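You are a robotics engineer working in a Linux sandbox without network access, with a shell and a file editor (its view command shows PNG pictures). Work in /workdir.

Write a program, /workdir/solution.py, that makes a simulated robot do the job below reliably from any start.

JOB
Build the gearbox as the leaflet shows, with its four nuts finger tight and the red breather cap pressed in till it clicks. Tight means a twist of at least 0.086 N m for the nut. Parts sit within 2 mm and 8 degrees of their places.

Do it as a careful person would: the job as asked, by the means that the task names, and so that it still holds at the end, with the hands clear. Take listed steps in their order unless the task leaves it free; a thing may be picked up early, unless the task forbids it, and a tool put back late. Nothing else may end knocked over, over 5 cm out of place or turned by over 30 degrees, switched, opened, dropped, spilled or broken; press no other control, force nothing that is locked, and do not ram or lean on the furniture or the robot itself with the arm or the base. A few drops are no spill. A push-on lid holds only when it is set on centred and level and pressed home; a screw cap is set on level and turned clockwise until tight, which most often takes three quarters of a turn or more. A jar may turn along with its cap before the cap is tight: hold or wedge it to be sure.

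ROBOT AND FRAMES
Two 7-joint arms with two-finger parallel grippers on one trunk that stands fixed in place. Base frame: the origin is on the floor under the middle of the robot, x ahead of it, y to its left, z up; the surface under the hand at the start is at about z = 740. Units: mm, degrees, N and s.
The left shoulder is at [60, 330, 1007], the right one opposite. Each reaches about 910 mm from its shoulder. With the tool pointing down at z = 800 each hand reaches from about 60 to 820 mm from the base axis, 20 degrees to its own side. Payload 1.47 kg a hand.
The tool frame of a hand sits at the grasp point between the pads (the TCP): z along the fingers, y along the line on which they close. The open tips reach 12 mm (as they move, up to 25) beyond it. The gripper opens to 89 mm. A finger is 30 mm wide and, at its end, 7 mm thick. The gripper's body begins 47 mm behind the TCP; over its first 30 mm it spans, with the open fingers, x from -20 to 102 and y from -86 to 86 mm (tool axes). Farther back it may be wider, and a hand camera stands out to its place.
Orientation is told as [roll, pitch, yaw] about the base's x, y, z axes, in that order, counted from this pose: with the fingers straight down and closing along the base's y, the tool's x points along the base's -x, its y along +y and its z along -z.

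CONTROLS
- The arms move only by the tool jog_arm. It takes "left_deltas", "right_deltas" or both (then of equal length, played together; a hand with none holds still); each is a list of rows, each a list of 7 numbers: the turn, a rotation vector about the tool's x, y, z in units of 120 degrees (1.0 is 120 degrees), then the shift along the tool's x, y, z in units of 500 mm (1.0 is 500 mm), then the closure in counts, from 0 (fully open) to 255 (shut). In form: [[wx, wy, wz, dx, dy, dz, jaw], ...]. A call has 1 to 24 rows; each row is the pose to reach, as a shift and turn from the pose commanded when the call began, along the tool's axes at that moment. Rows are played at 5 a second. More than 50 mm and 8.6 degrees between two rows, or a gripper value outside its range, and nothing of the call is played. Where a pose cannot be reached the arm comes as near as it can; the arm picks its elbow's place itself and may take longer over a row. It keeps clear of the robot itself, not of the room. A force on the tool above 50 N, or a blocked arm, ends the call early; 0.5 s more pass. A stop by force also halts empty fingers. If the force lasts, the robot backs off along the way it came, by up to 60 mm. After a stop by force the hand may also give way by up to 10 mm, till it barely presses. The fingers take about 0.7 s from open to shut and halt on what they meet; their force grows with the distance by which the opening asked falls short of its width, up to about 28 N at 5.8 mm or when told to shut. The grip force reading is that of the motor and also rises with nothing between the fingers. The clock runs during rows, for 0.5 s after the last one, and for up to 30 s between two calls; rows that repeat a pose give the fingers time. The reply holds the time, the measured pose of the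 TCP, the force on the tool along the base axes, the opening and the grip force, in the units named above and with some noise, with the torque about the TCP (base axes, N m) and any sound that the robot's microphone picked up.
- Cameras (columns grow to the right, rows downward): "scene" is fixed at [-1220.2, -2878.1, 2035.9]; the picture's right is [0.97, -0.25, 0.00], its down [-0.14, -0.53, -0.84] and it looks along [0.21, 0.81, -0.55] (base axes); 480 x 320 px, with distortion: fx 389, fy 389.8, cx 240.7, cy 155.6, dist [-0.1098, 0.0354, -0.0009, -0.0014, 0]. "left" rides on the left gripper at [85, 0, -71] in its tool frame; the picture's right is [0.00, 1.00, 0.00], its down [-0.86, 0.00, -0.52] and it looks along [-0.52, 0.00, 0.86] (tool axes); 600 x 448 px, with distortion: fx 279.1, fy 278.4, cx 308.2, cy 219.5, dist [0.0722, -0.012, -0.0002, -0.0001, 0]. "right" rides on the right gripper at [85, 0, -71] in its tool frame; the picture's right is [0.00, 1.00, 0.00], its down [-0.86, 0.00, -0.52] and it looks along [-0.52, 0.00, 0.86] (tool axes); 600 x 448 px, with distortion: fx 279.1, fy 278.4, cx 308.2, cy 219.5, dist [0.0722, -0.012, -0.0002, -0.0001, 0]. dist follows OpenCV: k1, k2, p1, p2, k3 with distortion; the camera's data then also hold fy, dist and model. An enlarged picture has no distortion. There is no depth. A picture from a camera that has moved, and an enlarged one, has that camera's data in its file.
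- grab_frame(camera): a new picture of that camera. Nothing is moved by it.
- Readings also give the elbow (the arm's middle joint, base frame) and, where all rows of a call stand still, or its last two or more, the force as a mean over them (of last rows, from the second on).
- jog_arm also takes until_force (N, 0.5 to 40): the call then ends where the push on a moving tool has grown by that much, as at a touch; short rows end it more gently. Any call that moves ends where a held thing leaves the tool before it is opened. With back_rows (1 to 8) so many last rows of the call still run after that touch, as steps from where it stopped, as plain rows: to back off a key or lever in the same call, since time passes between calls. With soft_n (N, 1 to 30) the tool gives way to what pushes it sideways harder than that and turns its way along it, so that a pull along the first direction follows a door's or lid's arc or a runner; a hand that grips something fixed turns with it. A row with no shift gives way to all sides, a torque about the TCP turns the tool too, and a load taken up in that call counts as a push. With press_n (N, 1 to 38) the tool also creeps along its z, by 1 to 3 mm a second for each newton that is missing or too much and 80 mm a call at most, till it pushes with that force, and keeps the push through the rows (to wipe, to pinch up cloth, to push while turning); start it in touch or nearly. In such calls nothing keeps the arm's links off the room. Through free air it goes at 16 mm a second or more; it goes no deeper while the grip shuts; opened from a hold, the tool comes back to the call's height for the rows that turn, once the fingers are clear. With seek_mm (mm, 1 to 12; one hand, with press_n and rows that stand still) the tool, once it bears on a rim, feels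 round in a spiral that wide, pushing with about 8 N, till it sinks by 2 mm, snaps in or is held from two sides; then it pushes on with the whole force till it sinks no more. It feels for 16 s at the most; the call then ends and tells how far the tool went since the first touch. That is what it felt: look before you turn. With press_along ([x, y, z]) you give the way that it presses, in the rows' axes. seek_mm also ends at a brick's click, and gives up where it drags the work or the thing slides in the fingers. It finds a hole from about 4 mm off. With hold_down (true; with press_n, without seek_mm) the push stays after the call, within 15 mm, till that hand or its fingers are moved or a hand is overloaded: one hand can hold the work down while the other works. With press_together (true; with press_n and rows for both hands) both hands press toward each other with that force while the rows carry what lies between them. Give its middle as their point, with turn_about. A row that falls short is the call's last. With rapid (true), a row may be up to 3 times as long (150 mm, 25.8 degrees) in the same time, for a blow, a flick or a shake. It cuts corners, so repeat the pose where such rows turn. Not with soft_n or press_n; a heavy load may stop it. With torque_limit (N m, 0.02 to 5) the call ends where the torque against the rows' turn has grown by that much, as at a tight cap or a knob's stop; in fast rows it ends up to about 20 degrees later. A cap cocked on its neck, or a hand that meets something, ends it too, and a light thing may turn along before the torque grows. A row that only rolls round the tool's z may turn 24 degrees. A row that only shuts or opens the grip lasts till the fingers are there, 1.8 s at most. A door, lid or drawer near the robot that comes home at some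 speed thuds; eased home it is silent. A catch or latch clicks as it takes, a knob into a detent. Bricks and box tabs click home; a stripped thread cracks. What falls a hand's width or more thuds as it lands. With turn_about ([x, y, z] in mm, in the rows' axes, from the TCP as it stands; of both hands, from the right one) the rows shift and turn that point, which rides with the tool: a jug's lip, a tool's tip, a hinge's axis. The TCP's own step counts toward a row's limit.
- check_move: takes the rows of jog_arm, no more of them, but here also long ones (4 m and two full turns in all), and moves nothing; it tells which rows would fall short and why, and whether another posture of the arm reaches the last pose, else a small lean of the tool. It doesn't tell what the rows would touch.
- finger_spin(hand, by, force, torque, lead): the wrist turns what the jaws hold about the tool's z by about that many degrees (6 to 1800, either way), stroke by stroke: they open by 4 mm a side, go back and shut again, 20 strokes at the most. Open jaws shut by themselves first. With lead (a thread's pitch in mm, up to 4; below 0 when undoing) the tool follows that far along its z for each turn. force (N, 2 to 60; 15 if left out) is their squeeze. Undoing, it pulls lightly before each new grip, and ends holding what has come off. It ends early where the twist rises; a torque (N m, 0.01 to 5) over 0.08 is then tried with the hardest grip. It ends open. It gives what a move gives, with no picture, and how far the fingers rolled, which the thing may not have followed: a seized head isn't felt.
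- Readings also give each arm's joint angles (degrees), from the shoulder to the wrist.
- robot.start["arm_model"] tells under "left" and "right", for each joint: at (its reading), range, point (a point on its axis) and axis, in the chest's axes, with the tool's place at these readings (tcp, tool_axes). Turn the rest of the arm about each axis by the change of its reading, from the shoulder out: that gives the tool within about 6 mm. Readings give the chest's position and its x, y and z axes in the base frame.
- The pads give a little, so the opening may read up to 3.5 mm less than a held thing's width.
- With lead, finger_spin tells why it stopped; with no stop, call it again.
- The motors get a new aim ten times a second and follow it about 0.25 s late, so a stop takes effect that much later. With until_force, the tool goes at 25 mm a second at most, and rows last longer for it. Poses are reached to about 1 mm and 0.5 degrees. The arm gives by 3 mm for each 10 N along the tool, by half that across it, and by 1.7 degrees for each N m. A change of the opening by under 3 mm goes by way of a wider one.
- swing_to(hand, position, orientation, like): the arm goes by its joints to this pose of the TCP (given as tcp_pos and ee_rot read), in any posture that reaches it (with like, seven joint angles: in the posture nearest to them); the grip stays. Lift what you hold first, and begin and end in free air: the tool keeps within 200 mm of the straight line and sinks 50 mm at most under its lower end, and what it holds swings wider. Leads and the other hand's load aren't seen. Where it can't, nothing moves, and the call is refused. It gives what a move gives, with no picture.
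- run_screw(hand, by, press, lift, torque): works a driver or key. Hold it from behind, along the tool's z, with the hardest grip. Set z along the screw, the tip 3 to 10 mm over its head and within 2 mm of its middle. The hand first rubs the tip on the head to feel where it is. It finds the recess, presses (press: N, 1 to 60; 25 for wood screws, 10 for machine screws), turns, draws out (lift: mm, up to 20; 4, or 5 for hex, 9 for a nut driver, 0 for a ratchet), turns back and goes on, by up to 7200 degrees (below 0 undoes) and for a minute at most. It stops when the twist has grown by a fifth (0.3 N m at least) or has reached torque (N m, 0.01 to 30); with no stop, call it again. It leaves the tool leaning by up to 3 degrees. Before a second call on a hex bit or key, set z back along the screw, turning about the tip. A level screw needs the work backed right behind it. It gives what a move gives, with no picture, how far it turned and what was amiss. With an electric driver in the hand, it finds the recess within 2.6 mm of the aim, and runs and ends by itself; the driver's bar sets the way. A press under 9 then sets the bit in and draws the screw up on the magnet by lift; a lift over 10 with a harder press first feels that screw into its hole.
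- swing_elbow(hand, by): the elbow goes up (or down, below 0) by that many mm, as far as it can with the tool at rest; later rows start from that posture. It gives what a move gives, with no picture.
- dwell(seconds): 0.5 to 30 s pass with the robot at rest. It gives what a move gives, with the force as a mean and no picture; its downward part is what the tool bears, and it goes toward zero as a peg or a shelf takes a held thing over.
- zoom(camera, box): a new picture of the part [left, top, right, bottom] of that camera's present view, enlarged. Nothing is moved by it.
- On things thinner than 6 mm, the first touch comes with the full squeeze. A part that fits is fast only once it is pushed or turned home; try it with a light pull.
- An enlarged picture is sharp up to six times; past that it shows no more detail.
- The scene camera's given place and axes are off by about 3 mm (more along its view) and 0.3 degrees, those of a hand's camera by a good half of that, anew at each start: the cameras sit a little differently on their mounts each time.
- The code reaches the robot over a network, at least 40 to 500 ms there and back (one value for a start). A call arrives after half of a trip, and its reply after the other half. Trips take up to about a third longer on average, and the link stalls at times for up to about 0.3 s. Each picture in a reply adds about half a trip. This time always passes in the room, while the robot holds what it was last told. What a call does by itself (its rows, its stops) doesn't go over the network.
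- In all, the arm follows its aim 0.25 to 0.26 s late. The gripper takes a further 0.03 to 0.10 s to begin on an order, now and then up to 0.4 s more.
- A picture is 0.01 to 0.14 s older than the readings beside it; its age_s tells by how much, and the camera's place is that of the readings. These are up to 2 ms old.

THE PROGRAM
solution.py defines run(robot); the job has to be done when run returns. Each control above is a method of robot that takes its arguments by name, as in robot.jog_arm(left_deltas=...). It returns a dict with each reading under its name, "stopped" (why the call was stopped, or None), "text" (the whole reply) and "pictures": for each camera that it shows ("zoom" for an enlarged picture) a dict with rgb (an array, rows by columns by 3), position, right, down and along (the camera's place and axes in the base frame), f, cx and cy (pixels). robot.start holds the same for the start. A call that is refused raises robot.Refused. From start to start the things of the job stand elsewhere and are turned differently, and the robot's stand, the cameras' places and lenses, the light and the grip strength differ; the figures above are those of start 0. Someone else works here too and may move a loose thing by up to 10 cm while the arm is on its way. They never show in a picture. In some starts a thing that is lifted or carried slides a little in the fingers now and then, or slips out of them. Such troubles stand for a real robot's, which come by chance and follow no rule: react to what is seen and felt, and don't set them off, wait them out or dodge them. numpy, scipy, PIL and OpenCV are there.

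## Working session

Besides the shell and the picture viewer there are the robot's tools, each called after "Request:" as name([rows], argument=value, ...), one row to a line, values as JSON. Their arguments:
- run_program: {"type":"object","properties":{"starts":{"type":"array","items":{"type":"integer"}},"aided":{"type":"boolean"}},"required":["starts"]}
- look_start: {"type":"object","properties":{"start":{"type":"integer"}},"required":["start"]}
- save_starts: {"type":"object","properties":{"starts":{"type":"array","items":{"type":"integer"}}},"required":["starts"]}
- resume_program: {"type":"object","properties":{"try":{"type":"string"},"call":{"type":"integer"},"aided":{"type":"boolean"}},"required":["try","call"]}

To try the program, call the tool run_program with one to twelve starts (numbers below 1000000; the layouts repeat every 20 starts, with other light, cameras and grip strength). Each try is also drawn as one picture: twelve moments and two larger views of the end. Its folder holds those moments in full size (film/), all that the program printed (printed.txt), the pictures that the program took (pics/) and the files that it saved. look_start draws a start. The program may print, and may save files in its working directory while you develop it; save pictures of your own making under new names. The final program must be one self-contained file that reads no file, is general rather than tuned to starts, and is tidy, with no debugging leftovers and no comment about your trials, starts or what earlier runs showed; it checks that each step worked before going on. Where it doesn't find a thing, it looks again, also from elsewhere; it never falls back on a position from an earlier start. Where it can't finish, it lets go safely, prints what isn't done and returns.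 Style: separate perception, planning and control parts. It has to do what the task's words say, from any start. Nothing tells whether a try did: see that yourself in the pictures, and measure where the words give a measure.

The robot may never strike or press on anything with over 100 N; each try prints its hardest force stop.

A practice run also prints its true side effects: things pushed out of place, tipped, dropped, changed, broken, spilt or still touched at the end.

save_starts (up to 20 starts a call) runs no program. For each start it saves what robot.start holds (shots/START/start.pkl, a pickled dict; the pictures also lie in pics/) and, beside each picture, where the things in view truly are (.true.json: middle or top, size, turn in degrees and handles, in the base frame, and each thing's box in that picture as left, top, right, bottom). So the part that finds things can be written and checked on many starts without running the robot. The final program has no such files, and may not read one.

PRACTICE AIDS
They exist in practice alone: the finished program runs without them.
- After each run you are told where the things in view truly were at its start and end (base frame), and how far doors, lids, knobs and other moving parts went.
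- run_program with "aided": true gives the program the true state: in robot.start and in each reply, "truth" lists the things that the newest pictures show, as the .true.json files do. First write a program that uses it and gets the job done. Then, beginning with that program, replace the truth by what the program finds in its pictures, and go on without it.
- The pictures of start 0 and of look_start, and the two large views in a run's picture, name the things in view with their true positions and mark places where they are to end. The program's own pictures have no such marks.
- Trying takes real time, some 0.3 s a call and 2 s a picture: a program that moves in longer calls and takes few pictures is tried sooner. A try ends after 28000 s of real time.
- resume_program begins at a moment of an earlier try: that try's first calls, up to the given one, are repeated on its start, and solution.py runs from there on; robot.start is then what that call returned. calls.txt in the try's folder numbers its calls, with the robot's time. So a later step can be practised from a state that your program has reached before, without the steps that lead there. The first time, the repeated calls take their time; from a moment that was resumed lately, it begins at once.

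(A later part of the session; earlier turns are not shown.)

```bash
cd /workdir && cat src/d_planning.py src/e_control.py
```

```text
# ======================================================================================
# Planning
# ======================================================================================

TRAVEL_HEIGHT = BENCH_HEIGHT + 112.0    # clear of every part, wherever it may have been put
PICK_PLAY, RELEASE_PLAY = 12.0, 4.0     # how much wider than a part the fingers stand
STROKE = 120.0                          # the turn given to a nut between two grips
REACH = 628.0                           # from the shoulder to the wrist's middle joint


class Bench:
    """What is known to stand on the bench."""

    def __init__(self, case):
        self.case = case
        self.origin = case.placed       # where the case stood when the bench was first seen
        self.furniture = []
        self.loose = []
        self.fitted = {}

    def solids(self, but=None):
        things = [self.case, *self.furniture, *self.loose, *self.fitted.values()]
        return solids_of(thing for thing in things if thing is not but)

    @property
    def cover(self):
        return next((thing for thing in self.fitted.values() if thing.kind is COVER), None)

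    def move_gearbox(self, placed):
        change = placed @ np.linalg.inv(self.case.placed)
        for thing in (self.case, *self.fitted.values()):
            thing.placed = change @ thing.placed

    def home(self, slot):
        """The frame of a part that sits in its slot; the cover has some play on the studs."""
        base = self.cover if self.cover and slot.kind is not NUT else self.case
        return base.placed @ frame((*slot.point, BENCH_HEIGHT + slot.home - base.position[2]))

    def goals(self, slot):
        """The frames, one as good as another, to which the fingers bring a slot's part."""
        home = self.home(slot)
        if slot.kind is BEARING:
            return turned(raised(home, slot.ring - slot.home - BEARING.grip_height + 0.5), 10)
        if slot.kind in (NUT, CAP):
            return turned(home, 10)
        if slot.shaft:
            return meshing_goals(slot.kind, home, self.fitted[slot.shaft], self.fitted.get(slot.mate))
        return [home] if slot.kind is COVER else turned(home @ frame(yaw=90), slot.kind.look_period)


class Shape:
    """The outer points of a hand and of what it holds, in the tool frame."""

    def __init__(self, opening, held=None):
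        load = held.solids if held else []
        self.points = np.vstack([solid.skin(5) for solid in finger_solids(opening)]
                                + [solid.skin(14) for solid in body_solids(opening) + load])

    def gaps(self, pose, solids):
        """How near the shape comes to each of the solids that are close by."""
        points = apply(tool_frame(pose), self.points)
        gaps = [30.0]
        for solid in solids:
            extent = np.abs(solid.placed[:3, :3]) @ solid.half + 30
            near = points[(np.abs(points - solid.placed[:3, 3]) < extent).all(axis=1)]
            if len(near):
                gaps.append(solid.distance(near).min())
        return np.array(gaps)

    def hovering(self, pose):
        """The pose straight above this one in which all of the shape is at travel height."""
        return above(pose, TRAVEL_HEIGHT - apply(tool_frame(pose), self.points)[:, 2].min())


def easy_yaw(side, position):
    """The yaw in the middle of what the wrist can do over this place."""
    return bearing_from_shoulder(side, position) + 135.0 * SIDE_SIGN[side]


def hand_pose(side, tool):
    return tool_pose(tool, easy_yaw(side, tool[:3, 3]))


def strain(side, pose):
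    """How awkward a pose is for an arm; infinite where it is out of reach."""
    axis = tool_frame(pose)[:3, 2]
    flange = pose[:3] - 247.0 * axis - shoulder(side)
    stretch = np.linalg.norm(flange - 76.0 * unit(flange - (flange @ axis) * axis))
    twist = abs(pose[5] - easy_yaw(side, pose))
    if stretch > REACH or twist > 140:
        return np.inf
    return (twist / 80) ** 4 + ((stretch - 400) / 200) ** 4 + stretch / 200


def pose_cost(side, pose, shape, solids):
    cost = max(strain(side, pose), strain(side, shape.hovering(pose)))
    if np.isinf(cost):
        return cost
    gaps = shape.gaps(pose, solids)
    return cost + np.sum(30 * np.exp(-gaps / 3)) if gaps.min() > 0 else np.inf


def grip_frame(kind, turn, tilt, offset):
    """The tool's frame in that of a part which it takes this far from the pads' middle."""
    rise = 15.0 * abs(np.sin(np.radians(tilt))) - offset * np.sin(np.radians(tilt))
    return (frame((0, 0, kind.grip_height + rise), turn, tilt) @ FINGERS_DOWN
            @ frame((offset, 0, -tip_reach(kind.grip_width))))


def grips_of(kind, tilts):
    """The ways to take a part: hexagons by their flats, the cover across its middle boss.

    Tilted pads take it near their lower corner. A nut is taken near an edge of the pads, so
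    that they can turn it close to a boss of the cover.
    """
    middle = frame((*SEATS[1], 0)) if kind is COVER else frame()
    if kind is COVER:
        turns = [across + off for across in (90, 270) for off in (0, -12, 12)]
    elif kind in (NUT, SHORT_SHAFT, LONG_SHAFT):
        turns = range(0, 360, 60)
    else:
        turns = range(0, 360, 10)
    upright = (-1, 1) if kind is NUT else (0,)
    return [middle @ grip_frame(kind, turn, tilt, 7.0 * edge) for turn in turns for tilt in tilts
            for edge in ((np.sign(tilt),) if tilt else upright)]


def turned(placed, step):
    return [placed @ frame(yaw=turn) for turn in np.arange(0, 359, step)]


def screwed(pose, centre, turn):
    """The pose after the hand has followed a nut clockwise round its stud by this turn."""
    position = centre + apply(frame(yaw=-turn), pose[:3] - centre) - UP * THREAD_PITCH * turn / 360
    return np.r_[position, pose[3:5], pose[5] - turn]


def best_placing(side, kind, grip, goals, solids):
    """Of goals that are as good as each other, the one that suits the hand best, and its cost."""
    shape = Shape(kind.grip_width + RELEASE_PLAY)
    sweep = np.linspace(0, STROKE, 5) if kind is NUT else [0]
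    costs = [max(pose_cost(side, screwed(hand_pose(side, goal @ grip), goal[:3, 3], turn), shape,
                           solids) for turn in sweep) for goal in goals]
    return goals[int(np.argmin(costs))], min(costs)


@dataclass
class Transfer:
    """How a part gets to one of its goals: by which hand and in which grip."""
    side: str
    grip: np.ndarray
    goals: list
    cost: float


def plan_transfer(bench, thing, goals, tilts=(0,), placed=None):
    placed = thing.placed if placed is None else placed
    solids, shape = bench.solids(but=thing), Shape(thing.kind.grip_width + PICK_PLAY)
    picks = [(pose_cost(side, hand_pose(side, placed @ grip), shape, solids)
              + lean(placed @ grip @ FINGERS_DOWN) / 4, side, grip)
             for side in SIDE_SIGN for grip in grips_of(thing.kind, tilts)]
    plans = []
    for cost, side, grip in sorted(picks, key=lambda pick: pick[0]):
        if np.isinf(cost) or len(plans) >= 60 / len(goals):
            break
        cost += best_placing(side, thing.kind, grip, goals, solids)[1]
        if np.isfinite(cost):
            plans.append(Transfer(side, grip, goals, cost))
    return min(plans, key=lambda plan: plan.cost, default=None)


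def free_spots(bench, thing):
    """Places on the bench with room for a part and the fingers, the handiest first."""
    grid = np.stack(np.meshgrid(np.arange(280, 640, 20), np.arange(-400, 401, 20)), -1)
    points = np.c_[grid.reshape(-1, 2), np.full(grid.size // 2, BENCH_HEIGHT)]
    room = np.min([solid.distance(points + 5 * UP) for solid in bench.solids(but=thing)], axis=0)
    room -= thing.kind.radius * 1.15
    good = (room > 25) & on_bench(bench.origin, points, thing.kind.radius + 30)
    costs = np.linalg.norm(points[:, :2] - (400, 0), axis=1) - 4 * np.minimum(room, 50)
    spots = []
    for point in points[good][np.argsort(costs[good])]:
        if all(apart(frame(point), spot) > 70 for spot in spots):
            spots.append(frame(point))
    return spots


def plan_relay(bench, thing, goals):
    """A transfer to a free place from which the part can go on to its goal with an upright hand."""
    for spot in free_spots(bench, thing)[:10]:
        stops = turned(spot, 30)
        if thing.kind is COVER:
            stops = [stop for stop in stops if plan_transfer(bench, thing, goals, placed=stop)]
        elif not plan_transfer(bench, thing, goals, placed=spot):
            continue
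        plan = stops and plan_transfer(bench, thing, stops, (0, -8, 8, -16, 16, -24, 24))
        if plan:
            return plan
    return None


def steps_between(start, end, shift, turn):
    """How many steps of this shift and turn lie between two poses."""
    return max(np.linalg.norm(end[:3] - start[:3]) / shift,
               np.linalg.norm(end[3:] - start[3:]) / turn)


def plan_route(start, end, shape, solids):
    """Waypoints that lead up, across and down again, round or over what is in the way."""
    floor = max(start[2], end[2], shape.hovering(start)[2], shape.hovering(end)[2])
    solids = [solid for solid in solids if solid.hull(0)[:, 2].max() > TRAVEL_HEIGHT - 15]
    best, widest = None, -np.inf
    for rise, retreat in ((0, 0), (0, 60), (50, 0), (50, 60), (50, 130), (120, 60), (200, 60)):
        first, last = (above(pose, floor + rise - pose[2]) for pose in (start, end))
        route = [first, last]
        if retreat:
            front = max(start[0], end[0]) - 2 * retreat
            route[1:1] = [np.r_[min(pose[0], front), pose[1:]] for pose in (first, last)]
        gap = min(shape.gaps(pose, solids).min() for a, b in zip(route, route[1:])
                  for pose in np.linspace(a, b, int(steps_between(a, b, 25, 12)) + 2))
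        if gap > widest:
            best, widest = route + [end], gap
        if gap > 20:
            break
    return best


def meshing_goals(kind, home, shaft, mate):
    """The frames in which a gear goes onto its shaft's hexagon and between its mate's teeth."""
    seat = frame(home[:3, 3])
    if mate is None:
        return turned(seat @ frame(yaw=heading(shaft.placed)), 60)
    offset = shaft.position - mate.position
    toward = np.degrees(np.arctan2(offset[1], offset[0]))
    (number, phase), (mate_number, mate_phase) = TEETH[kind], TEETH[mate.kind]
    mate_at = (toward - heading(mate.placed)) * mate_number / 360 - mate_phase
    yaws = toward + 180 - (0.5 - mate_at + phase + np.arange(number)) * 360 / number
    return [seat @ frame(yaw=yaw) for yaw in yaws
            if abs(wrap(yaw - heading(shaft.placed), 60)) < 3]


# ======================================================================================
# Control
# ======================================================================================

class Setback(Exception):
    """A step went wrong in a way that another attempt may mend."""


class Arm:
    """One arm with its gripper and its camera."""

    PARKED_JOINTS = [-20.0, -25.0, 0.0, 135.0, 0.0, 70.0, -110.0]

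    def __init__(self, robot, side):
        self.robot, self.side = robot, side
        self.reading = robot.start
        self.lens = View(robot.start["pictures"][side])
        self.mount_error, self.bias = np.zeros(6), np.zeros(3)
        self.aim, self.fixes = self.pose, 1     # the commanded pose, and the readings behind it
        self.asked_opening = FULL_OPENING
        self.held = None                        # the thing in the fingers, in the tool frame
        self.parked = False

    def read(self, name):
        return np.array(self.reading[f"{self.side}_{name}"], float)

    @property
    def pose(self):
        position, angles = self.read("tcp_pos"), self.read("ee_rot")
        near = (bearing_from_shoulder(self.side, position)
                + SIDE_SIGN[self.side] * (self.read("joint angles")[6] + 180))
        return np.r_[position, angles[:2], near + wrap(angles[2] - near)]

    @property
    def tool(self):
        return tool_frame(self.pose)

    @property
    def opening(self):
        return float(self.read("width"))

    @property
    def shape(self):
        return Shape(self.held.kind.grip_width if self.held else self.asked_opening, self.held)

    def bringing(self, goal):
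        """The pose that brings the held thing to this frame."""
        return hand_pose(self.side, goal @ np.linalg.inv(self.held.placed))

    @property
    def load(self):
        """The held thing where it now is."""
        return Thing(self.held.kind, self.tool @ self.held.placed)

    def play(self, poses, openings=None, **options):
        """Sends the poses as the rows of one call; tells whether they were all played."""
        base, rows = tool_frame(self.aim), []
        for pose, opening in zip(poses, openings or [self.asked_opening] * len(poses)):
            change = change_between(base, tool_frame(pose))
            closure = 255 * (1 - opening / FULL_OPENING)
            rows.append(np.r_[change[3:] / 120, change[:3] / 500, closure].tolist())
        self.reading = self.robot.jog_arm(**{f"{self.side}_deltas": rows}, **options)
        self.asked_opening, self.parked = opening, False
        stopped = self.reading["stopped"]
        if "press_n" in options or (stopped and "asked" not in stopped):
            self.lose_aim()
        elif stopped:
            way = np.vstack([np.linspace(a, b, 60) for a, b in zip([self.aim, *poses], poses)])
            self.aim = way[np.argmin(np.linalg.norm(way - self.pose, axis=1))]
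        else:
            self.aim = poses[-1]
        if self.held and self.opening < 0.5 * self.held.kind.grip_width:
            name, self.held = self.held.kind.name, None
            raise Setback(f"the {name} slipped out of the fingers")
        return not stopped

    def lose_aim(self):
        self.aim, self.fixes = self.pose, 0

    def move(self, *waypoints, pace=40.0):
        """Goes through free air; each leg starts and ends softly."""
        poses, start = [], self.aim
        for end in waypoints:
            steps = steps_between(start, end, pace, 8.0)
            if steps > 0.002:
                speeds = np.r_[0.3, 0.7, np.ones(int(max(np.ceil(steps - 2), 0))), 0.7, 0.3]
                speeds = speeds if steps > 0.3 else np.ones(1)
                poses += [start + (end - start) * t for t in np.cumsum(speeds) / speeds.sum()]
            start = end
        poses += [start] * 2
        for chunk in np.array_split(np.array(poses), np.ceil(len(poses) / 21)):
            if not self.play(chunk):
                raise Setback(f"the {self.side} arm was stopped: {self.reading['stopped']}")
        miss = self.pose - self.aim
        note('move', self.side, self.aim, 'miss', miss)  #dbg
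        if np.abs(miss).max() > 5 and self.fixes:
            self.lose_aim()
            raise Setback(f"the {self.side} arm fell short of its pose")
        self.fixes += 1
        self.aim = self.aim + miss / min(self.fixes, 5)

    def travel(self, pose, solids):
        self.move(*plan_route(self.aim, pose, self.shape, solids))

    def feel_to(self, pose, force, pace=5.0):
        """Goes straight to a pose unless it meets something; tells whether it got there."""
        count = int(np.ceil(steps_between(self.aim, pose, pace, 3.0)))
        poses = np.linspace(self.aim, pose, int(np.clip(count, 1, 22)) + 1)[1:]
        return self.play([*poses, pose, pose], until_force=force)

    def press(self, force, rows=4, **options):
        self.play([self.aim] * rows, press_n=force, **options)

    def rise(self):
        """Goes straight up to travel height, slowly at first."""
        top = self.shape.hovering(self.aim)
        if top[2] > self.aim[2]:
            self.move(top, pace=20.0)

    def open_to(self, opening):
        self.play([self.aim], [opening])

    def twist_about(self, centre):
        """The torque (N m) with which something resists a clockwise turn about this upright."""
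        lever = (self.pose[:3] - centre) / 1000
        return float(self.read("ft_torque")[2] + np.cross(lever, self.read("wrist_force"))[2])

    def park(self, solids=None):
        """Takes the arm out of the other's way and puts its elbow back in its usual place."""
        if self.parked:
            return
        sign = SIDE_SIGN[self.side]
        pose = np.array([380.0, 450.0 * sign, 1000.0, 0.0, 0.0, 90.0 * sign])
        if solids:
            self.travel(np.r_[min(self.aim[0], 480), self.aim[1], 980, 0, 0, self.aim[5]], solids)
        self.reading = self.robot.swing_to(hand=self.side, position=pose[:3].tolist(),
                                           orientation=pose[3:].tolist(), like=self.PARKED_JOINTS)
        self.aim, self.fixes, self.parked = pose, 3, True

    def wide_view(self):
        picture = self.robot.grab_frame(camera=self.side)["pictures"][self.side]
        return View(picture, self.mount_error, self.bias).mask_hand(self.opening)

    def close_view(self, solids, margin):
        """An enlarged picture that takes in these solids."""
        corners = np.vstack([solid.hull(margin) for solid in solids])
        pixels = self.lens.project(apply(self.lens.tool @ np.linalg.inv(self.tool), corners))
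        whole = np.array(self.lens.clear.shape[::-1])
        low, high = np.clip(pixels.min(axis=0), 0, whole), np.clip(pixels.max(axis=0), 0, whole)
        size = whole * max(((high - low) / whole).max(), 1 / 6)
        corner = np.clip((low + high - size) / 2, 0, whole - size)
        window = np.round(np.r_[corner, corner + size]).astype(int).tolist()
        picture = self.robot.zoom(camera=self.side, box=window)["pictures"]["zoom"]
        return View(picture, self.mount_error, self.bias)


def insert(arm, goal):
    """Lowers the held part to its goal; where it catches, it feels and wriggles its way in."""
    pose = arm.bringing(goal)
    for attempt in range(4):
        arm.feel_to(np.r_[arm.aim[:2], pose[2] - 0.7, arm.aim[3:]], 5 if attempt == 0 else 9, 3)
        note('insert', arm.pose - pose, arm.read('wrist_force'), bool(arm.reading['stopped']))  #dbg
        if arm.pose[2] - pose[2] < 1.3:
            return True
        if attempt == 1:
            wriggle = [[0.8 * np.cos(a), 0.8 * np.sin(a), 0, 0, 0, 5 * np.sin(a / 2)]
                       for a in np.linspace(0, 4 * np.pi, 17)]
            scale = [1, 1, 0, 0, 0, 0.2 if arm.held.kind is COVER else 1]
            arm.play([*(arm.aim + np.multiply(wriggle, scale)), arm.aim], press_n=5)
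        elif attempt == 2:
            arm.press(8, seek_mm=3)
    return False


def press_bearing(arm, slot):
    """Pushes a bearing that has been let go in its seat home with the fingertips."""
    opening = 15.0
    top = BENCH_HEIGHT + slot.home + BEARING.height + tip_reach(opening)
    arm.move(above(arm.aim, 12))
    arm.open_to(opening)
    pose = np.r_[arm.aim[:2], top, 0, 0, arm.aim[5]]
    for depth, force in ((2, 14), (4, 22), (7, 32)):
        arm.feel_to(above(pose, -depth), force, 2)
        note('press bearing', arm.pose - pose, arm.read('wrist_force'), bool(arm.reading['stopped']))  #dbg
        if arm.pose[2] - top < 0.7:
            return True
    return False


def run_down(arm, centre):
    """Turns the held nut down its stud, stroke by stroke, till it is tight."""
    start, turned_by = arm.aim, 0.0
    wide = NUT.grip_width + 6
    for _ in range(28):
        poses = [screwed(start, centre, turn) for turn in np.linspace(0, STROKE, 7 if turned_by < 1800 else 16)[1:]]
        free = arm.play(poses, rapid=True, torque_limit=0.1)
        turn = start[5] - arm.aim[5]
        note('stroke', turned_by, turn, arm.pose - arm.aim, arm.read('wrist_force'), arm.twist_about(centre), arm.opening, arm.reading['stopped'])  #dbg
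        if not free:
            for k in range(12):
                turn += 4
                arm.play([screwed(start, centre, turn)] * 2)
                note('   tighten', turn, arm.pose - arm.aim, arm.read('wrist_force'), arm.read('ft_torque'), arm.twist_about(centre), arm.opening)  #dbg
                if arm.twist_about(centre) > 0.17:
                    return True
        turned_by += turn
        lower = above(start, -THREAD_PITCH * turn / 360)
        back = [screwed(lower, centre, t) for t in np.linspace(turn, turn % 60 if not free else 0, 7)[1:]]
        arm.play([arm.aim, *back, back[-1], back[-1]], [wide] * 8 + [0], rapid=True)
        start = lower
    return False
```

```bash
cd /workdir && cat src/f_job.py dev/debug_head.py dev/build.py dev/runlib.py dev/lib.py dev/lg.sh dev/rp.sh dev/tile.py
```

```text
# ======================================================================================
# The job
# ======================================================================================

GOOD_FIT = 0.42
SURVEY_STATIONS = ((360, 470), (590, 400), (590, 110), (400, 30), (360, 270))
GREY_KINDS = (NUT, PINION_SHAFT, SMALL_GEAR)
PLAIN_SHAFTS = (SHORT_SHAFT, LONG_SHAFT)


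class Job:
    def __init__(self, robot):
        self.arms = {side: Arm(robot, side) for side in SIDE_SIGN}
        self.slots = leaflet_steps()
        self.bench = None

    def use(self, side):
        """Gives one arm the bench to itself."""
        for arm in self.arms.values():
            if arm.side != side:
                arm.park(self.bench and self.bench.solids())
        return self.arms.get(side)

    # ---- Looking -------------------------------------------------------------------

    def look_over_bench(self):
        """Wide views of all the bench, each with the arm and the pose that took it."""
        stations = {}
        for side in sorted(SIDE_SIGN, key=lambda side: self.arms[side].parked):
            arm, sign = self.use(side), SIDE_SIGN[side]
            arm.park(self.bench and self.bench.solids())
            arm.open_to(FULL_OPENING)
            for x, y in SURVEY_STATIONS:
                pose = np.array([x, sign * y, 985, 0, 10, sign * 90.0])
                arm.move(pose)
                stations[arm.wide_view()] = (arm, pose)
        return stations

    def survey(self):
        stations = self.look_over_bench()
        views = list(stations)
        if self.bench is None:
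            self.bench = Bench(find_marked(views, CASE, (500, 20), 170))
            self.bench.furniture = [find_leaflet(views, self.bench.origin)]
            self.calibrate()
            for view, (arm, _) in stations.items():
                view.correct(arm.mount_error, arm.bias)
        bench = self.bench
        block = find_block(views, bench.origin)
        bench.furniture = [find_leaflet(views, bench.origin), block, Thing(BACK_OF_BENCH, bench.origin)]
        bench.loose = [] if bench.cover else [find_marked(views, COVER, (520, 100), 480)]
        fitted = [slot.kind for slot in bench.fitted]
        bench.loose += [Thing(kind, block.placed @ frame(socket))
                        for kind, socket in zip(PLAIN_SHAFTS, BLOCK_SOCKETS) if kind not in fitted]
        spotted = spot_in_all(views, bench.origin, bench.solids())
        note('survey', [(t.kind.name[:6], *t.position[:2].round().astype(int).tolist()) for t, _ in spotted])  #dbg
        bench.loose += [thing for thing, _ in spotted if thing.kind not in GREY_KINDS]
        for view, (arm, pose) in reversed(stations.items()):
            greys = [thing for thing, best in spotted if best is view and thing.kind in GREY_KINDS]
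            if greys:
                self.use(arm.side).travel(pose, bench.solids())
            for thing in greys:
                thing.kind = PINION_SHAFT
                if self.inspect(arm, thing, GREY_KINDS):
                    bench.loose.append(thing)

    def calibrate(self):
        cases = []
        for side in sorted(SIDE_SIGN, key=lambda side: self.arms[side].parked):
            arm, case = self.use(side), self.bench.case
            rings = [cylinder(19, 0, CASE_RINGS, seat).moved(case.placed) for seat in SEATS]
            views, tools = [], []
            for turn, back, height in ((-90, 0, 130), (0, -60, 130), (0, 85, 130), (0, 0, 230),
                                       (90, 0, 130)):
                yaw = easy_yaw(side, case.position) + SIDE_SIGN[side] * turn
                position = case.position + spokes(yaw) * back + UP * height
                arm.travel(np.r_[position, 0, 0, yaw], self.bench.solids())
                views.append(arm.close_view(rings, 12).mask_hand(arm.opening))
                tools.append(arm.tool)
            arm.mount_error, arm.bias, placed = calibrate(views, tools, case.placed)
            note('cal', side, arm.mount_error, arm.bias, placed[:3, 3], heading(placed))  #dbg
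            cases.append(placed)
        self.bench.case.placed = cases[0] @ nudge(change_between(*cases) / 2)

    def inspect(self, arm, thing, kinds):
        """Looks closely at a loose part to see what and where it is; tells whether it is there."""
        view = arm.close_view(thing.solids, 14)
        blockers = self.bench.solids(but=thing) + view.fingers(arm.opening)
        found = {kind: locate(view, kind, thing.placed, 14, blockers) for kind in kinds}
        kind = max(kinds, key=lambda kind: found[kind][1])
        placed, fit = found[kind]
        note('inspect', kind.name, placed[:3, 3], heading(placed), 'moved', (placed[:3, 3] - thing.position)[:2], 'fit', *[f for _, f in found.values()])  #dbg
        snap(view, kind, placed, 'inspect', blockers)  #dbg
        thing.kind, thing.placed = kind, placed
        return fit > GOOD_FIT

    def track_gearbox(self, arm):
        """Looks where the case is now, for it stands loose on the bench."""
        bench = self.bench
        top = bench.cover or bench.case
        view = arm.close_view(bench.case.solids[1:], 6)
        hand = view.fingers(arm.opening) + (arm.load.solids if arm.held else [])
        blockers = bench.solids(but=top) + hand
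        guess, _ = search([view], top.kind, top.placed, 12, np.arange(-5, 5.1, 1), 0.8, blockers)
        placed, fit = refine(view, top.kind, guess, blockers=blockers)
        note('track', top.kind.name, change_between(top.placed, placed)[[0, 1, 5]], fit)  #dbg
        snap(view, top.kind, placed, 'track', blockers)  #dbg
        if fit < 0.3:
            return False
        bench.move_gearbox(placed @ np.linalg.inv(top.placed) @ bench.case.placed)
        if bench.cover:
            case, fit = refine(view, CASE, bench.case.placed, np.array([0.7, 0.7, 0.01, 0.01, 0.01, 0.4]),
                               bench.solids(but=bench.case) + hand)
            note('   studs', change_between(bench.case.placed, case)[[0, 1, 5]], fit)  #dbg
            if fit > 0.3:
                bench.case.placed = case
        return True

    def check_hold(self, arm):
        view = arm.close_view(arm.load.solids, 9)
        placed, fit = locate_held(view, arm.held)
        snap(view, arm.held.kind, view.tool @ placed, 'hold', view.fingers(arm.held.kind.grip_width + 0.8))  #dbg
        if fit > 0.3:
            arm.held.placed = placed
        return fit > 0.3

    def check_seated(self, arm, slot, thing):
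        home = self.bench.home(slot)
        home = frame(home[:3, 3], heading(thing.placed))
        view = arm.close_view(Thing(slot.kind, home).solids, 8)
        blockers = self.bench.solids() + view.fingers(arm.opening)
        guess, _ = search([view], slot.kind, home, 4, np.arange(-10, 10.1, 1), 0.3 if slot.kind is not COVER else 0.8, blockers)
        placed, fit = refine(view, slot.kind, guess, np.array([0.3, 0.3, 5, 1, 1, 20.0]), blockers, home)
        note('verify', slot.name, change_between(home, placed), 'fit', fit)  #dbg
        snap(view, slot.kind, placed, 'verify', blockers)  #dbg
        thing.placed = frame(home[:3, 3], heading(placed))

    # ---- Handling ------------------------------------------------------------------

    def fetch(self, slot):
        """Takes a part for the slot into a hand that can bring it there."""
        bench, kind = self.bench, slot.kind
        thing = next((thing for thing in bench.loose if thing.kind is kind), None)
        if thing is None:
            raise Setback(f"no {kind.name} is in sight")
        goals, seen = bench.goals(slot), False
        for _ in range(8):
            plan = plan_transfer(bench, thing, goals) or plan_relay(bench, thing, goals)
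            if plan is None:
                bench.loose.remove(thing)
                raise Setback(f"the fingers can't get at the {kind.name}")
            note('plan', kind.name, plan.side, hand_pose(plan.side, thing.placed @ plan.grip), plan.cost, 'direct' if plan.goals is goals else 'RELAY')  #dbg
            arm = self.use(plan.side)
            arm.asked_opening = kind.grip_width + PICK_PLAY
            pose = hand_pose(arm.side, thing.placed @ plan.grip)
            arm.travel(arm.shape.hovering(pose), bench.solids())
            if not seen:
                seen = self.inspect(arm, thing, PLAIN_SHAFTS if kind in PLAIN_SHAFTS else [kind])
                if not seen or thing.kind is not kind:
                    raise Setback(f"the {kind.name} is no longer where it was")
                continue
            self.pick(arm, thing, pose)
            if plan.goals is goals:
                return arm
            thing, seen = self.put_down(arm, plan.goals), False
        raise Setback(f"no hand can bring the {kind.name} to the case")

    def pick(self, arm, thing, pose):
        kind = thing.kind
        if not arm.feel_to(pose, 4):
            raise Setback(f"the fingers met something on the way to the {kind.name}")
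        relative = np.linalg.inv(arm.tool) @ thing.placed
        relative[1, 3] -= apply(relative, (*(SEATS[1] if kind is COVER else (0, 0)), kind.grip_height))[1]
        arm.open_to(0)
        note('gripped', kind.name, arm.opening, arm.read('gripper_force'), arm.pose - pose)  #dbg
        if abs(arm.opening - kind.grip_width + 1) > 3:
            raise Setback(f"the fingers missed the {kind.name}")
        arm.held = Thing(kind, relative)
        self.bench.loose.remove(thing)
        arm.rise()

    def carry(self, arm, goals):
        solids = self.bench.solids()
        goal, cost = best_placing(arm.side, arm.held.kind, np.linalg.inv(arm.held.placed), goals, solids)
        note('carry', arm.bringing(goal), cost)  #dbg
        arm.travel(arm.shape.hovering(arm.bringing(goal)), solids)
        return goal

    def put_down(self, arm, spots):
        spot = self.carry(arm, spots)
        arm.feel_to(above(arm.bringing(spot), 20), 4)
        self.check_hold(arm)
        arm.move(above(arm.bringing(spot), 6))
        arm.feel_to(above(arm.bringing(spot), -1), 3, 1.5)
        thing = self.release(arm)
        thing.placed = frame((*thing.position[:2], BENCH_HEIGHT), heading(thing.placed))
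        self.bench.loose.insert(0, thing)
        arm.rise()
        return thing

    def release(self, arm):
        thing, arm.held = arm.load, None
        arm.open_to(thing.kind.grip_width + RELEASE_PLAY)
        return thing

    def fit(self, slot):
        bench, kind = self.bench, slot.kind
        arm = self.fetch(slot)
        for _ in range(3):
            goal = self.carry(arm, bench.goals(slot))
            before = bench.home(slot)
            if kind is not COVER:
                self.track_gearbox(arm)
            goal = bench.home(slot) @ np.linalg.inv(before) @ goal
            entry = raised(goal, BENCH_HEIGHT + slot.entry - goal[2, 3])
            arm.feel_to(above(arm.bringing(entry), 18), 4)
            self.check_hold(arm)
            arm.move(above(arm.bringing(entry), 5))
            if kind is NUT:
                goal = raised(goal, THREAD_START - slot.home)
            if kind is CAP:
                goal = raised(goal, 4)
            if insert(arm, goal):
                break
            arm.rise()
        else:
            raise Setback(f"the {slot.name} would not go in")
        if kind is NUT and not run_down(arm, arm.load.position - (arm.pose - arm.aim)[:3]):
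            raise Setback(f"{slot.name} did not get tight")
        if kind is CAP:
            for force in (10, 18, 26):
                arm.press(force, rows=8)
                note('press', force, arm.load.position - goal[:3, 3], arm.read('wrist_force'), arm.reading['text'].splitlines()[-2:])  #dbg
        thing = self.release(arm)
        if kind is BEARING:
            press_bearing(arm, slot)
        arm.rise()
        self.check_seated(arm, slot, thing)
        bench.fitted[slot] = thing

    def recover(self):
        for arm in self.arms.values():
            if arm.parked:
                continue
            if arm.held:
                arm.rise()
                self.put_down(arm, turned(free_spots(self.bench, arm.load)[0], 30))
            else:
                arm.open_to(min(arm.opening + RELEASE_PLAY, FULL_OPENING))
                arm.rise()
        self.survey()

    def build(self):
        if self.bench is None:
            self.survey()
        for slot in self.slots:
            for _ in range(3):
                if slot in self.bench.fitted:
                    break
                save_state(self)  #dbg
                try:
                    self.fit(slot)
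                except Setback as setback:
                    print(f"{slot.name}: {setback}")
                    note('SETBACK', slot.name, setback)  #dbg
                    self.recover()
            if slot not in self.bench.fitted:
                print('gave up at', slot.name)
                break
        self.use(None)


def run(robot):
    robot = Logged(robot)  #dbg
    Job(robot).build()
import pickle, time as _time
np.set_printoptions(suppress=True, precision=2, linewidth=220)
_LOG = open('log.txt', 'w')
DEBUG_BLOBS = None
_CALLS = [0, 0.0]
def note(*a):
    print(f'[{_CALLS[0]} {_CALLS[1]:.0f}s]', *[round(float(x), 2) if isinstance(x, (float, np.floating)) else x for x in a], file=_LOG, flush=True)
def snap(view, kind, placed, tag, blockers=()):
    im = view.rgb.copy()
    im[view.clear == 0] //= 2
    for u, v in view.project(apply(placed, visible_edges(kind, placed, view.eye, blockers)[:, :3])):
        if 0 <= u < im.shape[1] - 1 and 0 <= v < im.shape[0] - 1: im[int(v):int(v) + 2, int(u):int(u) + 2] = (0, 255, 0)
    cv2.imwrite(f's{_CALLS[0]:03d}_{tag}_{kind.name.replace(" ", "")}.jpg', im[..., ::-1])
    with open('snaps.pkl', 'ab') as f:
        pickle.dump((_CALLS[0], tag, kind.name, placed, view.camera, view.tool), f)
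class Logged:
    def __init__(self, robot):
        self._robot = robot; self.start = robot.start; self.Refused = robot.Refused
        self._file = open('replies.txt', 'w')
    def __getattr__(self, name):
        def call(**k):
            _CALLS[0] += 1
            r = getattr(self._robot, name)(**k)
            _CALLS[1] = r.get('clock', _CALLS[1])
            side = k.get('hand') or k.get('camera') or ('left' if 'left_deltas' in k else 'right')
            other = 'left' if side == 'right' else 'right'
            text = ' | '.join(l for l in r['text'].splitlines() if not l.startswith((other + '_', 'chest')))
            print(_CALLS[0], name, {a: (len(b), round(b[-1][-1])) if a.endswith('deltas') else b for a, b in k.items()}, text.replace(side + '_', ''), file=self._file, flush=True)
            return r
        return call

_KINDS = {k.name: k for k in list(globals().values()) if isinstance(k, Kind)}
def save_state(job):
    b = job.bench; T = lambda t: (t.kind.name, t.placed)
    pickle.dump(dict(case=b.case.placed, origin=b.origin, furniture=[T(t) for t in b.furniture], loose=[T(t) for t in b.loose],
        fitted={s.name: T(t) for s, t in b.fitted.items()},
        arms={s: {k: v for k, v in vars(a).items() if k not in ('robot', 'lens', 'held', 'reading')} | dict(reading={k: v for k, v in a.reading.items() if k != 'pictures'}) for s, a in job.arms.items()}),
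        open(f'state_{_CALLS[0]}.pkl', 'wb'))
def resumed(robot, folder, call):
    d = pickle.load(open(f'/workdir/runs/{folder}/state_{call}.pkl', 'rb'))
    robot = Logged(robot); _CALLS[0] = call
    robot.start = dict(d['arms']['left']['reading'], pictures={s: robot.grab_frame(camera=s)['pictures'][s] for s in SIDE_SIGN})
    job = Job(robot); T = lambda t: Thing(_KINDS[t[0]], t[1])
    b = job.bench = Bench(Thing(CASE, d['case'])); b.origin = d['origin']
    b.furniture = [T(t) for t in d['furniture']]; b.loose = [T(t) for t in d['loose']]
    b.fitted = {s: T(d['fitted'][s.name]) for s in job.slots if s.name in d['fitted']}
    for s, a in job.arms.items(): vars(a).update(d['arms'][s])
    return job
import sys,glob
# build.py [final] [tail.py]
final='final' in sys.argv
src=''.join(open(f).read() for f in sorted(glob.glob('/workdir/src/*.py')))
if final: src=''.join(l for l in src.splitlines(True) if not l.rstrip().endswith('#dbg'))
else: src+='\n\n'+open('/workdir/dev/debug_head.py').read()
for a in sys.argv[1:]:
    if a.endswith('.py'): src+='\n\n'+open(a).read()
compile(src,'solution.py','exec')
open('/workdir/solution.py','w').write(src)
print(len(src.splitlines()),'lines')
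from lib import *
from PIL import Image
import re,os
def load_run(run):
    """picture calls of a run: list of dict(n, side, pic, tool, width)"""
    files=sorted(f for f in glob.glob(f'/workdir/runs/{run}/pics/*.json') if not os.path.basename(f).startswith('000'))
    files.sort(key=lambda f:int(os.path.basename(f).split('_')[0]))
    last={};out=[]
    for l in open(f'/workdir/runs/{run}/replies.txt'):
        n,name=l.split()[:2]
        side='left' if re.search(r"\{[^}]*left",l) else 'right'
        if name in('zoom','grab_frame'):
            if len(out)>=len(files):break
            out.append(dict(n=int(n),side=side,wide=name!='zoom',file=files[len(out)],**last.get(side,{})))
        else:
            m=re.search(r'tcp_pos: (\[.*?\]) \| ee_rot: (\[.*?\]).*width: ([-\d.]+)',l)
            if m:last[side]=dict(tool=tool_frame(np.r_[eval(m[1]),eval(m[2])]),width=float(m[3]))
    return out
def picture(c):
    d=json.load(open(c['file']));d['rgb']=np.array(Image.open(c['file'][:-5]+'.png').convert('RGB'));return d
def snaps(run):
    f=open(f'/workdir/runs/{run}/snaps.pkl','rb');o={}
    while True:
        try:r=pickle.load(f)
        except EOFError:return o
        o[r[0]]=r
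KINDS={k.name:k for k in (BEARING,PINION_SHAFT,SHORT_SHAFT,LONG_SHAFT,LARGE_GEAR,SMALL_GEAR,NUT,CAP,COVER,CASE,BLOCK)}
import glob,pickle,json,time,sys
DEBUG_BLOBS=None
def note(*a): print(*a)
for f in sorted(glob.glob('/workdir/src/*.py')): exec(compile(open(f).read(),f,'exec'))
np.set_printoptions(suppress=True,precision=2,linewidth=200)
def truth_of(start,log=()):
    th={}
    for c in ['left','right','scene']:
        for t in json.load(open(f'/workdir/shots/{start%20}/pics/000_{c}.true.json'))['things']: th[(t['name'],tuple(t['centre']))]=t
    for l in log:
        for t in l[2]: th[(t['name'],tuple(t['centre']))]=t
    return list(th.values())
def draw(view,kind,placed,im=None,col=(0,255,0),blockers=()):
    im=view.rgb.copy() if im is None else im
    for u,v in view.project(apply(placed,visible_edges(kind,placed,view.eye,blockers)[:,:3])):
        if 0<=u<im.shape[1]-1 and 0<=v<im.shape[0]-1: im[int(v):int(v)+2,int(u):int(u)+2]=col
    return im
def sheet(ims,cols,name,sc=1):
    ims=[cv2.resize(i,None,fx=sc,fy=sc,interpolation=cv2.INTER_AREA) for i in ims]
    h=max(i.shape[0] for i in ims);w=max(i.shape[1] for i in ims);M=np.zeros((-(-len(ims)//cols)*h,cols*w,3),np.uint8)
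    for k,i in enumerate(ims): M[k//cols*h:k//cols*h+i.shape[0],k%cols*w:k%cols*w+i.shape[1]]=i
    cv2.imwrite(f'/workdir/view/{name}.png',M[...,::-1])
#!/bin/bash
# lg.sh run from to : log lines
awk -v a=${2:-0} -v b=${3:-9999} '/^\[/{n=substr($1,2)+0; if(n>=a&&n<=b)print}' /workdir/runs/$1/log.txt | cut -c1-${4:-220}
#!/bin/bash
awk -v a=${2:-0} -v b=${3:-9999} '{n=$1+0; if(n>=a&&n<=b)print}' /workdir/runs/$1/replies.txt | sed -E 's/joint angles: \[[^]]*\] \| //; s/elbow: \[[^]]*\]//; s/wrist_force/F/; s/ft_torque/T/; s/gripper_force/g/; s/mean force/mF/; s/tcp_pos/p/; s/ee_rot/r/; s/; the commanded pose now lies.*got//; s/ \| / /g; s/(right|left)_deltas/\1/' | cut -c1-${4:-420}
import sys,cv2,numpy as np,os
# tile.py out cols scale rot files...
out=sys.argv[1];cols=int(sys.argv[2]);sc=float(sys.argv[3]);rot=int(sys.argv[4]);fs=sys.argv[5:]
ims=[]
for f in fs:
    im=cv2.imread(f)
    if rot: im=im[::-1,::-1]
    im=cv2.resize(im,None,fx=sc,fy=sc,interpolation=cv2.INTER_AREA if sc<1 else cv2.INTER_CUBIC)
    cv2.putText(im,os.path.basename(f)[:-4],(3,14),0,0.45,(255,0,255),1)
    ims.append(im)
h=max(i.shape[0] for i in ims);w=max(i.shape[1] for i in ims)
rows=-(-len(ims)//cols)
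M=np.zeros((rows*h,cols*w,3),np.uint8)
for k,i in enumerate(ims): M[k//cols*h:k//cols*h+i.shape[0],k%cols*w:k%cols*w+i.shape[1]]=i
cv2.imwrite('view/'+out+'.png',M)
```

```bash
cd /workdir && for s in 20 21 25 28 29 31 35; do echo "== $s"; grep -n -B3 "SETBACK" runs/009_start$s/log.txt | cut -c1-170; done
```

```text
== 20
86-[109 226s] gripped ball bearing 30.0 28.1 [-0.55 -0.64 -0.62  0.1   0.1   0.02]
87-[110 229s] move right [ 588.45 -420.06  879.14   -0.     -0.   -141.42] miss [-0.85 -0.44 -0.64  0.1   0.1   0.02]
88-[110 229s] carry [549.71  13.22 775.6    0.1    0.1  -90.11] 21.49
89:[111 232s] SETBACK lower output bearing the ball bearing slipped out of the fingers
--
201-[238 494s] plan small gear left [692.63  -8.07 780.46  -0.     8.   134.04] 8.55 RELAY
202-[239 498s] move right [480.    55.11 980.     0.     0.   -88.41] miss [ 0.2  -0.31  1.1  -0.2   0.2  -0.19]
203-[242 505s] move left [692.63  -8.07 878.41  -0.     8.   134.04] miss [ -1.63   2.77 120.49  -0.2   -0.1   -0.44]
204:[242 505s] SETBACK small gear the left arm fell short of its pose
--
258-[309 638s] plan large gear right [ 784.93 -306.04  780.46    0.      8.   -170.  ] 8.65 RELAY
259-[310 642s] move left [480.    57.89 980.     0.     0.    89.76] miss [-0.6   1.81 -0.3   0.    0.1   0.04]
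260-[312 648s] move right [ 784.93 -306.04  878.41    0.      8.   -170.  ] miss [ -8.93  -5.06 122.09  -0.1   -0.1    1.4 ]
261:[312 648s] SETBACK output large gear the right arm fell short of its pose
== 21
163-[192 441s] insert [-0.08 -1.    3.57 -0.22  0.28  0.21] [-1.8  0.6 11.6] False
164-[194 459s] insert [ 0.32 -2.7   2.37  0.38 -0.42 -0.09] [-3.2  3.7 11.8] False
165-[195 462s] move left [550.1   10.4  910.82   0.2   -1.7   87.9 ] miss [-0.8  -0.8  -2.92  0.    0.5   0.5 ]
166:[195 462s] SETBACK long shaft the long shaft would not go in
== 25
99-[124 269s] plan pinion shaft left [376.23 292.09 799.06  -0.    -0.   132.68] 5.27 direct
100-[125 272s] move left [376.23 292.09 877.08  -0.    -0.   132.68] miss [-0.43 -0.09 -0.48  0.   -0.1  -0.18]
101-[127 277s] gripped pinion shaft 11.2 26.5 [ 0.57  0.01  0.64  0.   -0.1  -0.18]
102:[128 280s] SETBACK pinion shaft the pinion shaft slipped out of the fingers
--
129-[167 350s] inspect small gear [484.15 334.24 740.  ] 37.0 moved [ 5.45 -1.33] fit 0.25 0.14 0.4
130-[168 357s] move left [360. 470. 985.   0.  10.  90.] miss [-0.4 -0.7  0.2 -0.2  0.1  0. ]
131-[169 357s] inspect nut [420.78 311.65 740.  ] 2.69 moved [-9.17 -2.65] fit 0.48 0.26 0.4
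132:[169 357s] SETBACK pinion shaft no pinion shaft is in sight
--
159-[208 428s] inspect small gear [483.82 334.5  740.  ] 105.63 moved [ 5.81 -0.55] fit 0.22 0.15 0.41
160-[209 435s] move left [360. 470. 985.   0.  10.  90.] miss [-0.4 -1.1 -0.5  0.1 -0.1 -0. ]
161-[210 435s] inspect nut [432.18 317.95 740.  ] 10.94 moved [3.97 3.43] fit 0.51 0.19 0.39
162:[210 435s] SETBACK pinion shaft no pinion shaft is in sight
== 28
48-[68 145s] plan ball bearing right [314.24 -24.05 767.82   0.    -0.   -79.97] 77.77 direct
49-[69 147s] move right [314.24 -24.05 875.82   0.    -0.   -79.97] miss [ 0.06 -0.45 -0.32 -0.   -0.1  -0.03]
50-[71 154s] gripped ball bearing 0.0 22.2 [ 0.06  0.35 -0.52 -0.   -0.1  -0.03]
51:[71 154s] SETBACK lower input bearing the fingers missed the ball bearing
== 29
136-[161 334s] gripped long shaft 12.0 28.0 [ 0.42  0.13 -0.26 -0.1  -0.1  -0.01]
137-[162 337s] move left [376.58 302.77 910.71   0.     0.   102.01] miss [ 0.32  0.13 -0.01 -0.1  -0.1  -0.01]
138-[162 337s] carry [400.18 -85.93 805.4   -0.1   -0.1   90.01] 2.98
139:[163 339s] SETBACK long shaft the long shaft slipped out of the fingers
--
171-[205 416s] plan long shaft left [376.58 292.19 804.06  -0.     0.   156.61] 4.57 direct
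172-[206 419s] move left [376.58 292.19 877.07  -0.     0.   156.61] miss [ 0.42  0.61  0.03  0.   -0.2  -0.21]
173-[208 424s] gripped long shaft 16.9 27.7 [ 0.42 -0.39  0.34  0.   -0.2  -0.21]
174:[208 424s] SETBACK long shaft the fingers missed the long shaft
--
207-[251 500s] plan long shaft left [376.6  292.85 804.06  -0.     0.   157.83] 4.57 direct
208-[252 504s] move left [376.6  292.85 877.07  -0.     0.   157.83] miss [ 0.8   0.25  0.43  0.2  -0.2  -0.13]
209-[254 509s] gripped long shaft 16.8 27.5 [-0.3  -0.55  0.34  0.    0.2  -0.13]
210:[254 509s] SETBACK long shaft the fingers missed the long shaft
== 31
49-[69 144s] plan ball bearing right [ 544.42 -396.23  767.82   -0.     -0.   -139.19] 77.82 direct
50-[70 146s] move right [ 544.42 -396.23  875.82   -0.     -0.   -139.19] miss [-0.12 -0.67  0.58  0.1   0.   -0.11]
51-[72 153s] gripped ball bearing 0.0 22.2 [-0.02  1.33 -0.72  0.1   0.   -0.11]
52:[72 153s] SETBACK lower input bearing the fingers missed the ball bearing
--
246-[287 599s] plan ball bearing right [ 483.33 -373.13  767.82    0.     -0.    -91.4 ] 35.44 direct
247-[288 601s] move right [ 483.33 -373.13  875.82    0.     -0.    -91.4 ] miss [-0.13  0.73  0.28  0.2   0.2  -0.  ]
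248-[290 608s] gripped ball bearing 30.1 27.6 [-0.53 -0.17  0.08  0.1   0.2  -0.  ]
249:[291 610s] SETBACK upper input bearing the ball bearing slipped out of the fingers
== 35
148-[174 376s] plan large gear right [ 626.53 -383.58  778.61    0.      0.    -83.96] 13.11 direct
149-[175 381s] move right [ 626.53 -383.58  876.57    0.      0.    -83.96] miss [ 1.07 -0.02  0.03  0.2  -0.   -0.14]
150-[177 388s] gripped large gear 21.9 21.9 [-0.13  0.38  0.39  0.2  -0.   -0.14]
151:[178 390s] SETBACK middle large gear the large gear slipped out of the fingers
--
243-[284 625s] gripped cover 38.1 21.5 [ 0.55  1.06 -0.4  -0.   -0.1   0.1 ]
244-[285 628s] move left [677.85 274.24 915.44   0.    -0.   262.7 ] miss [ 0.65  0.16  0.76 -0.   -0.1   0.1 ]
245-[285 628s] carry [599.71 -45.48 829.3    0.    -0.1   78.1 ] 5.12
246:[286 630s] SETBACK cover the cover slipped out of the fingers
```

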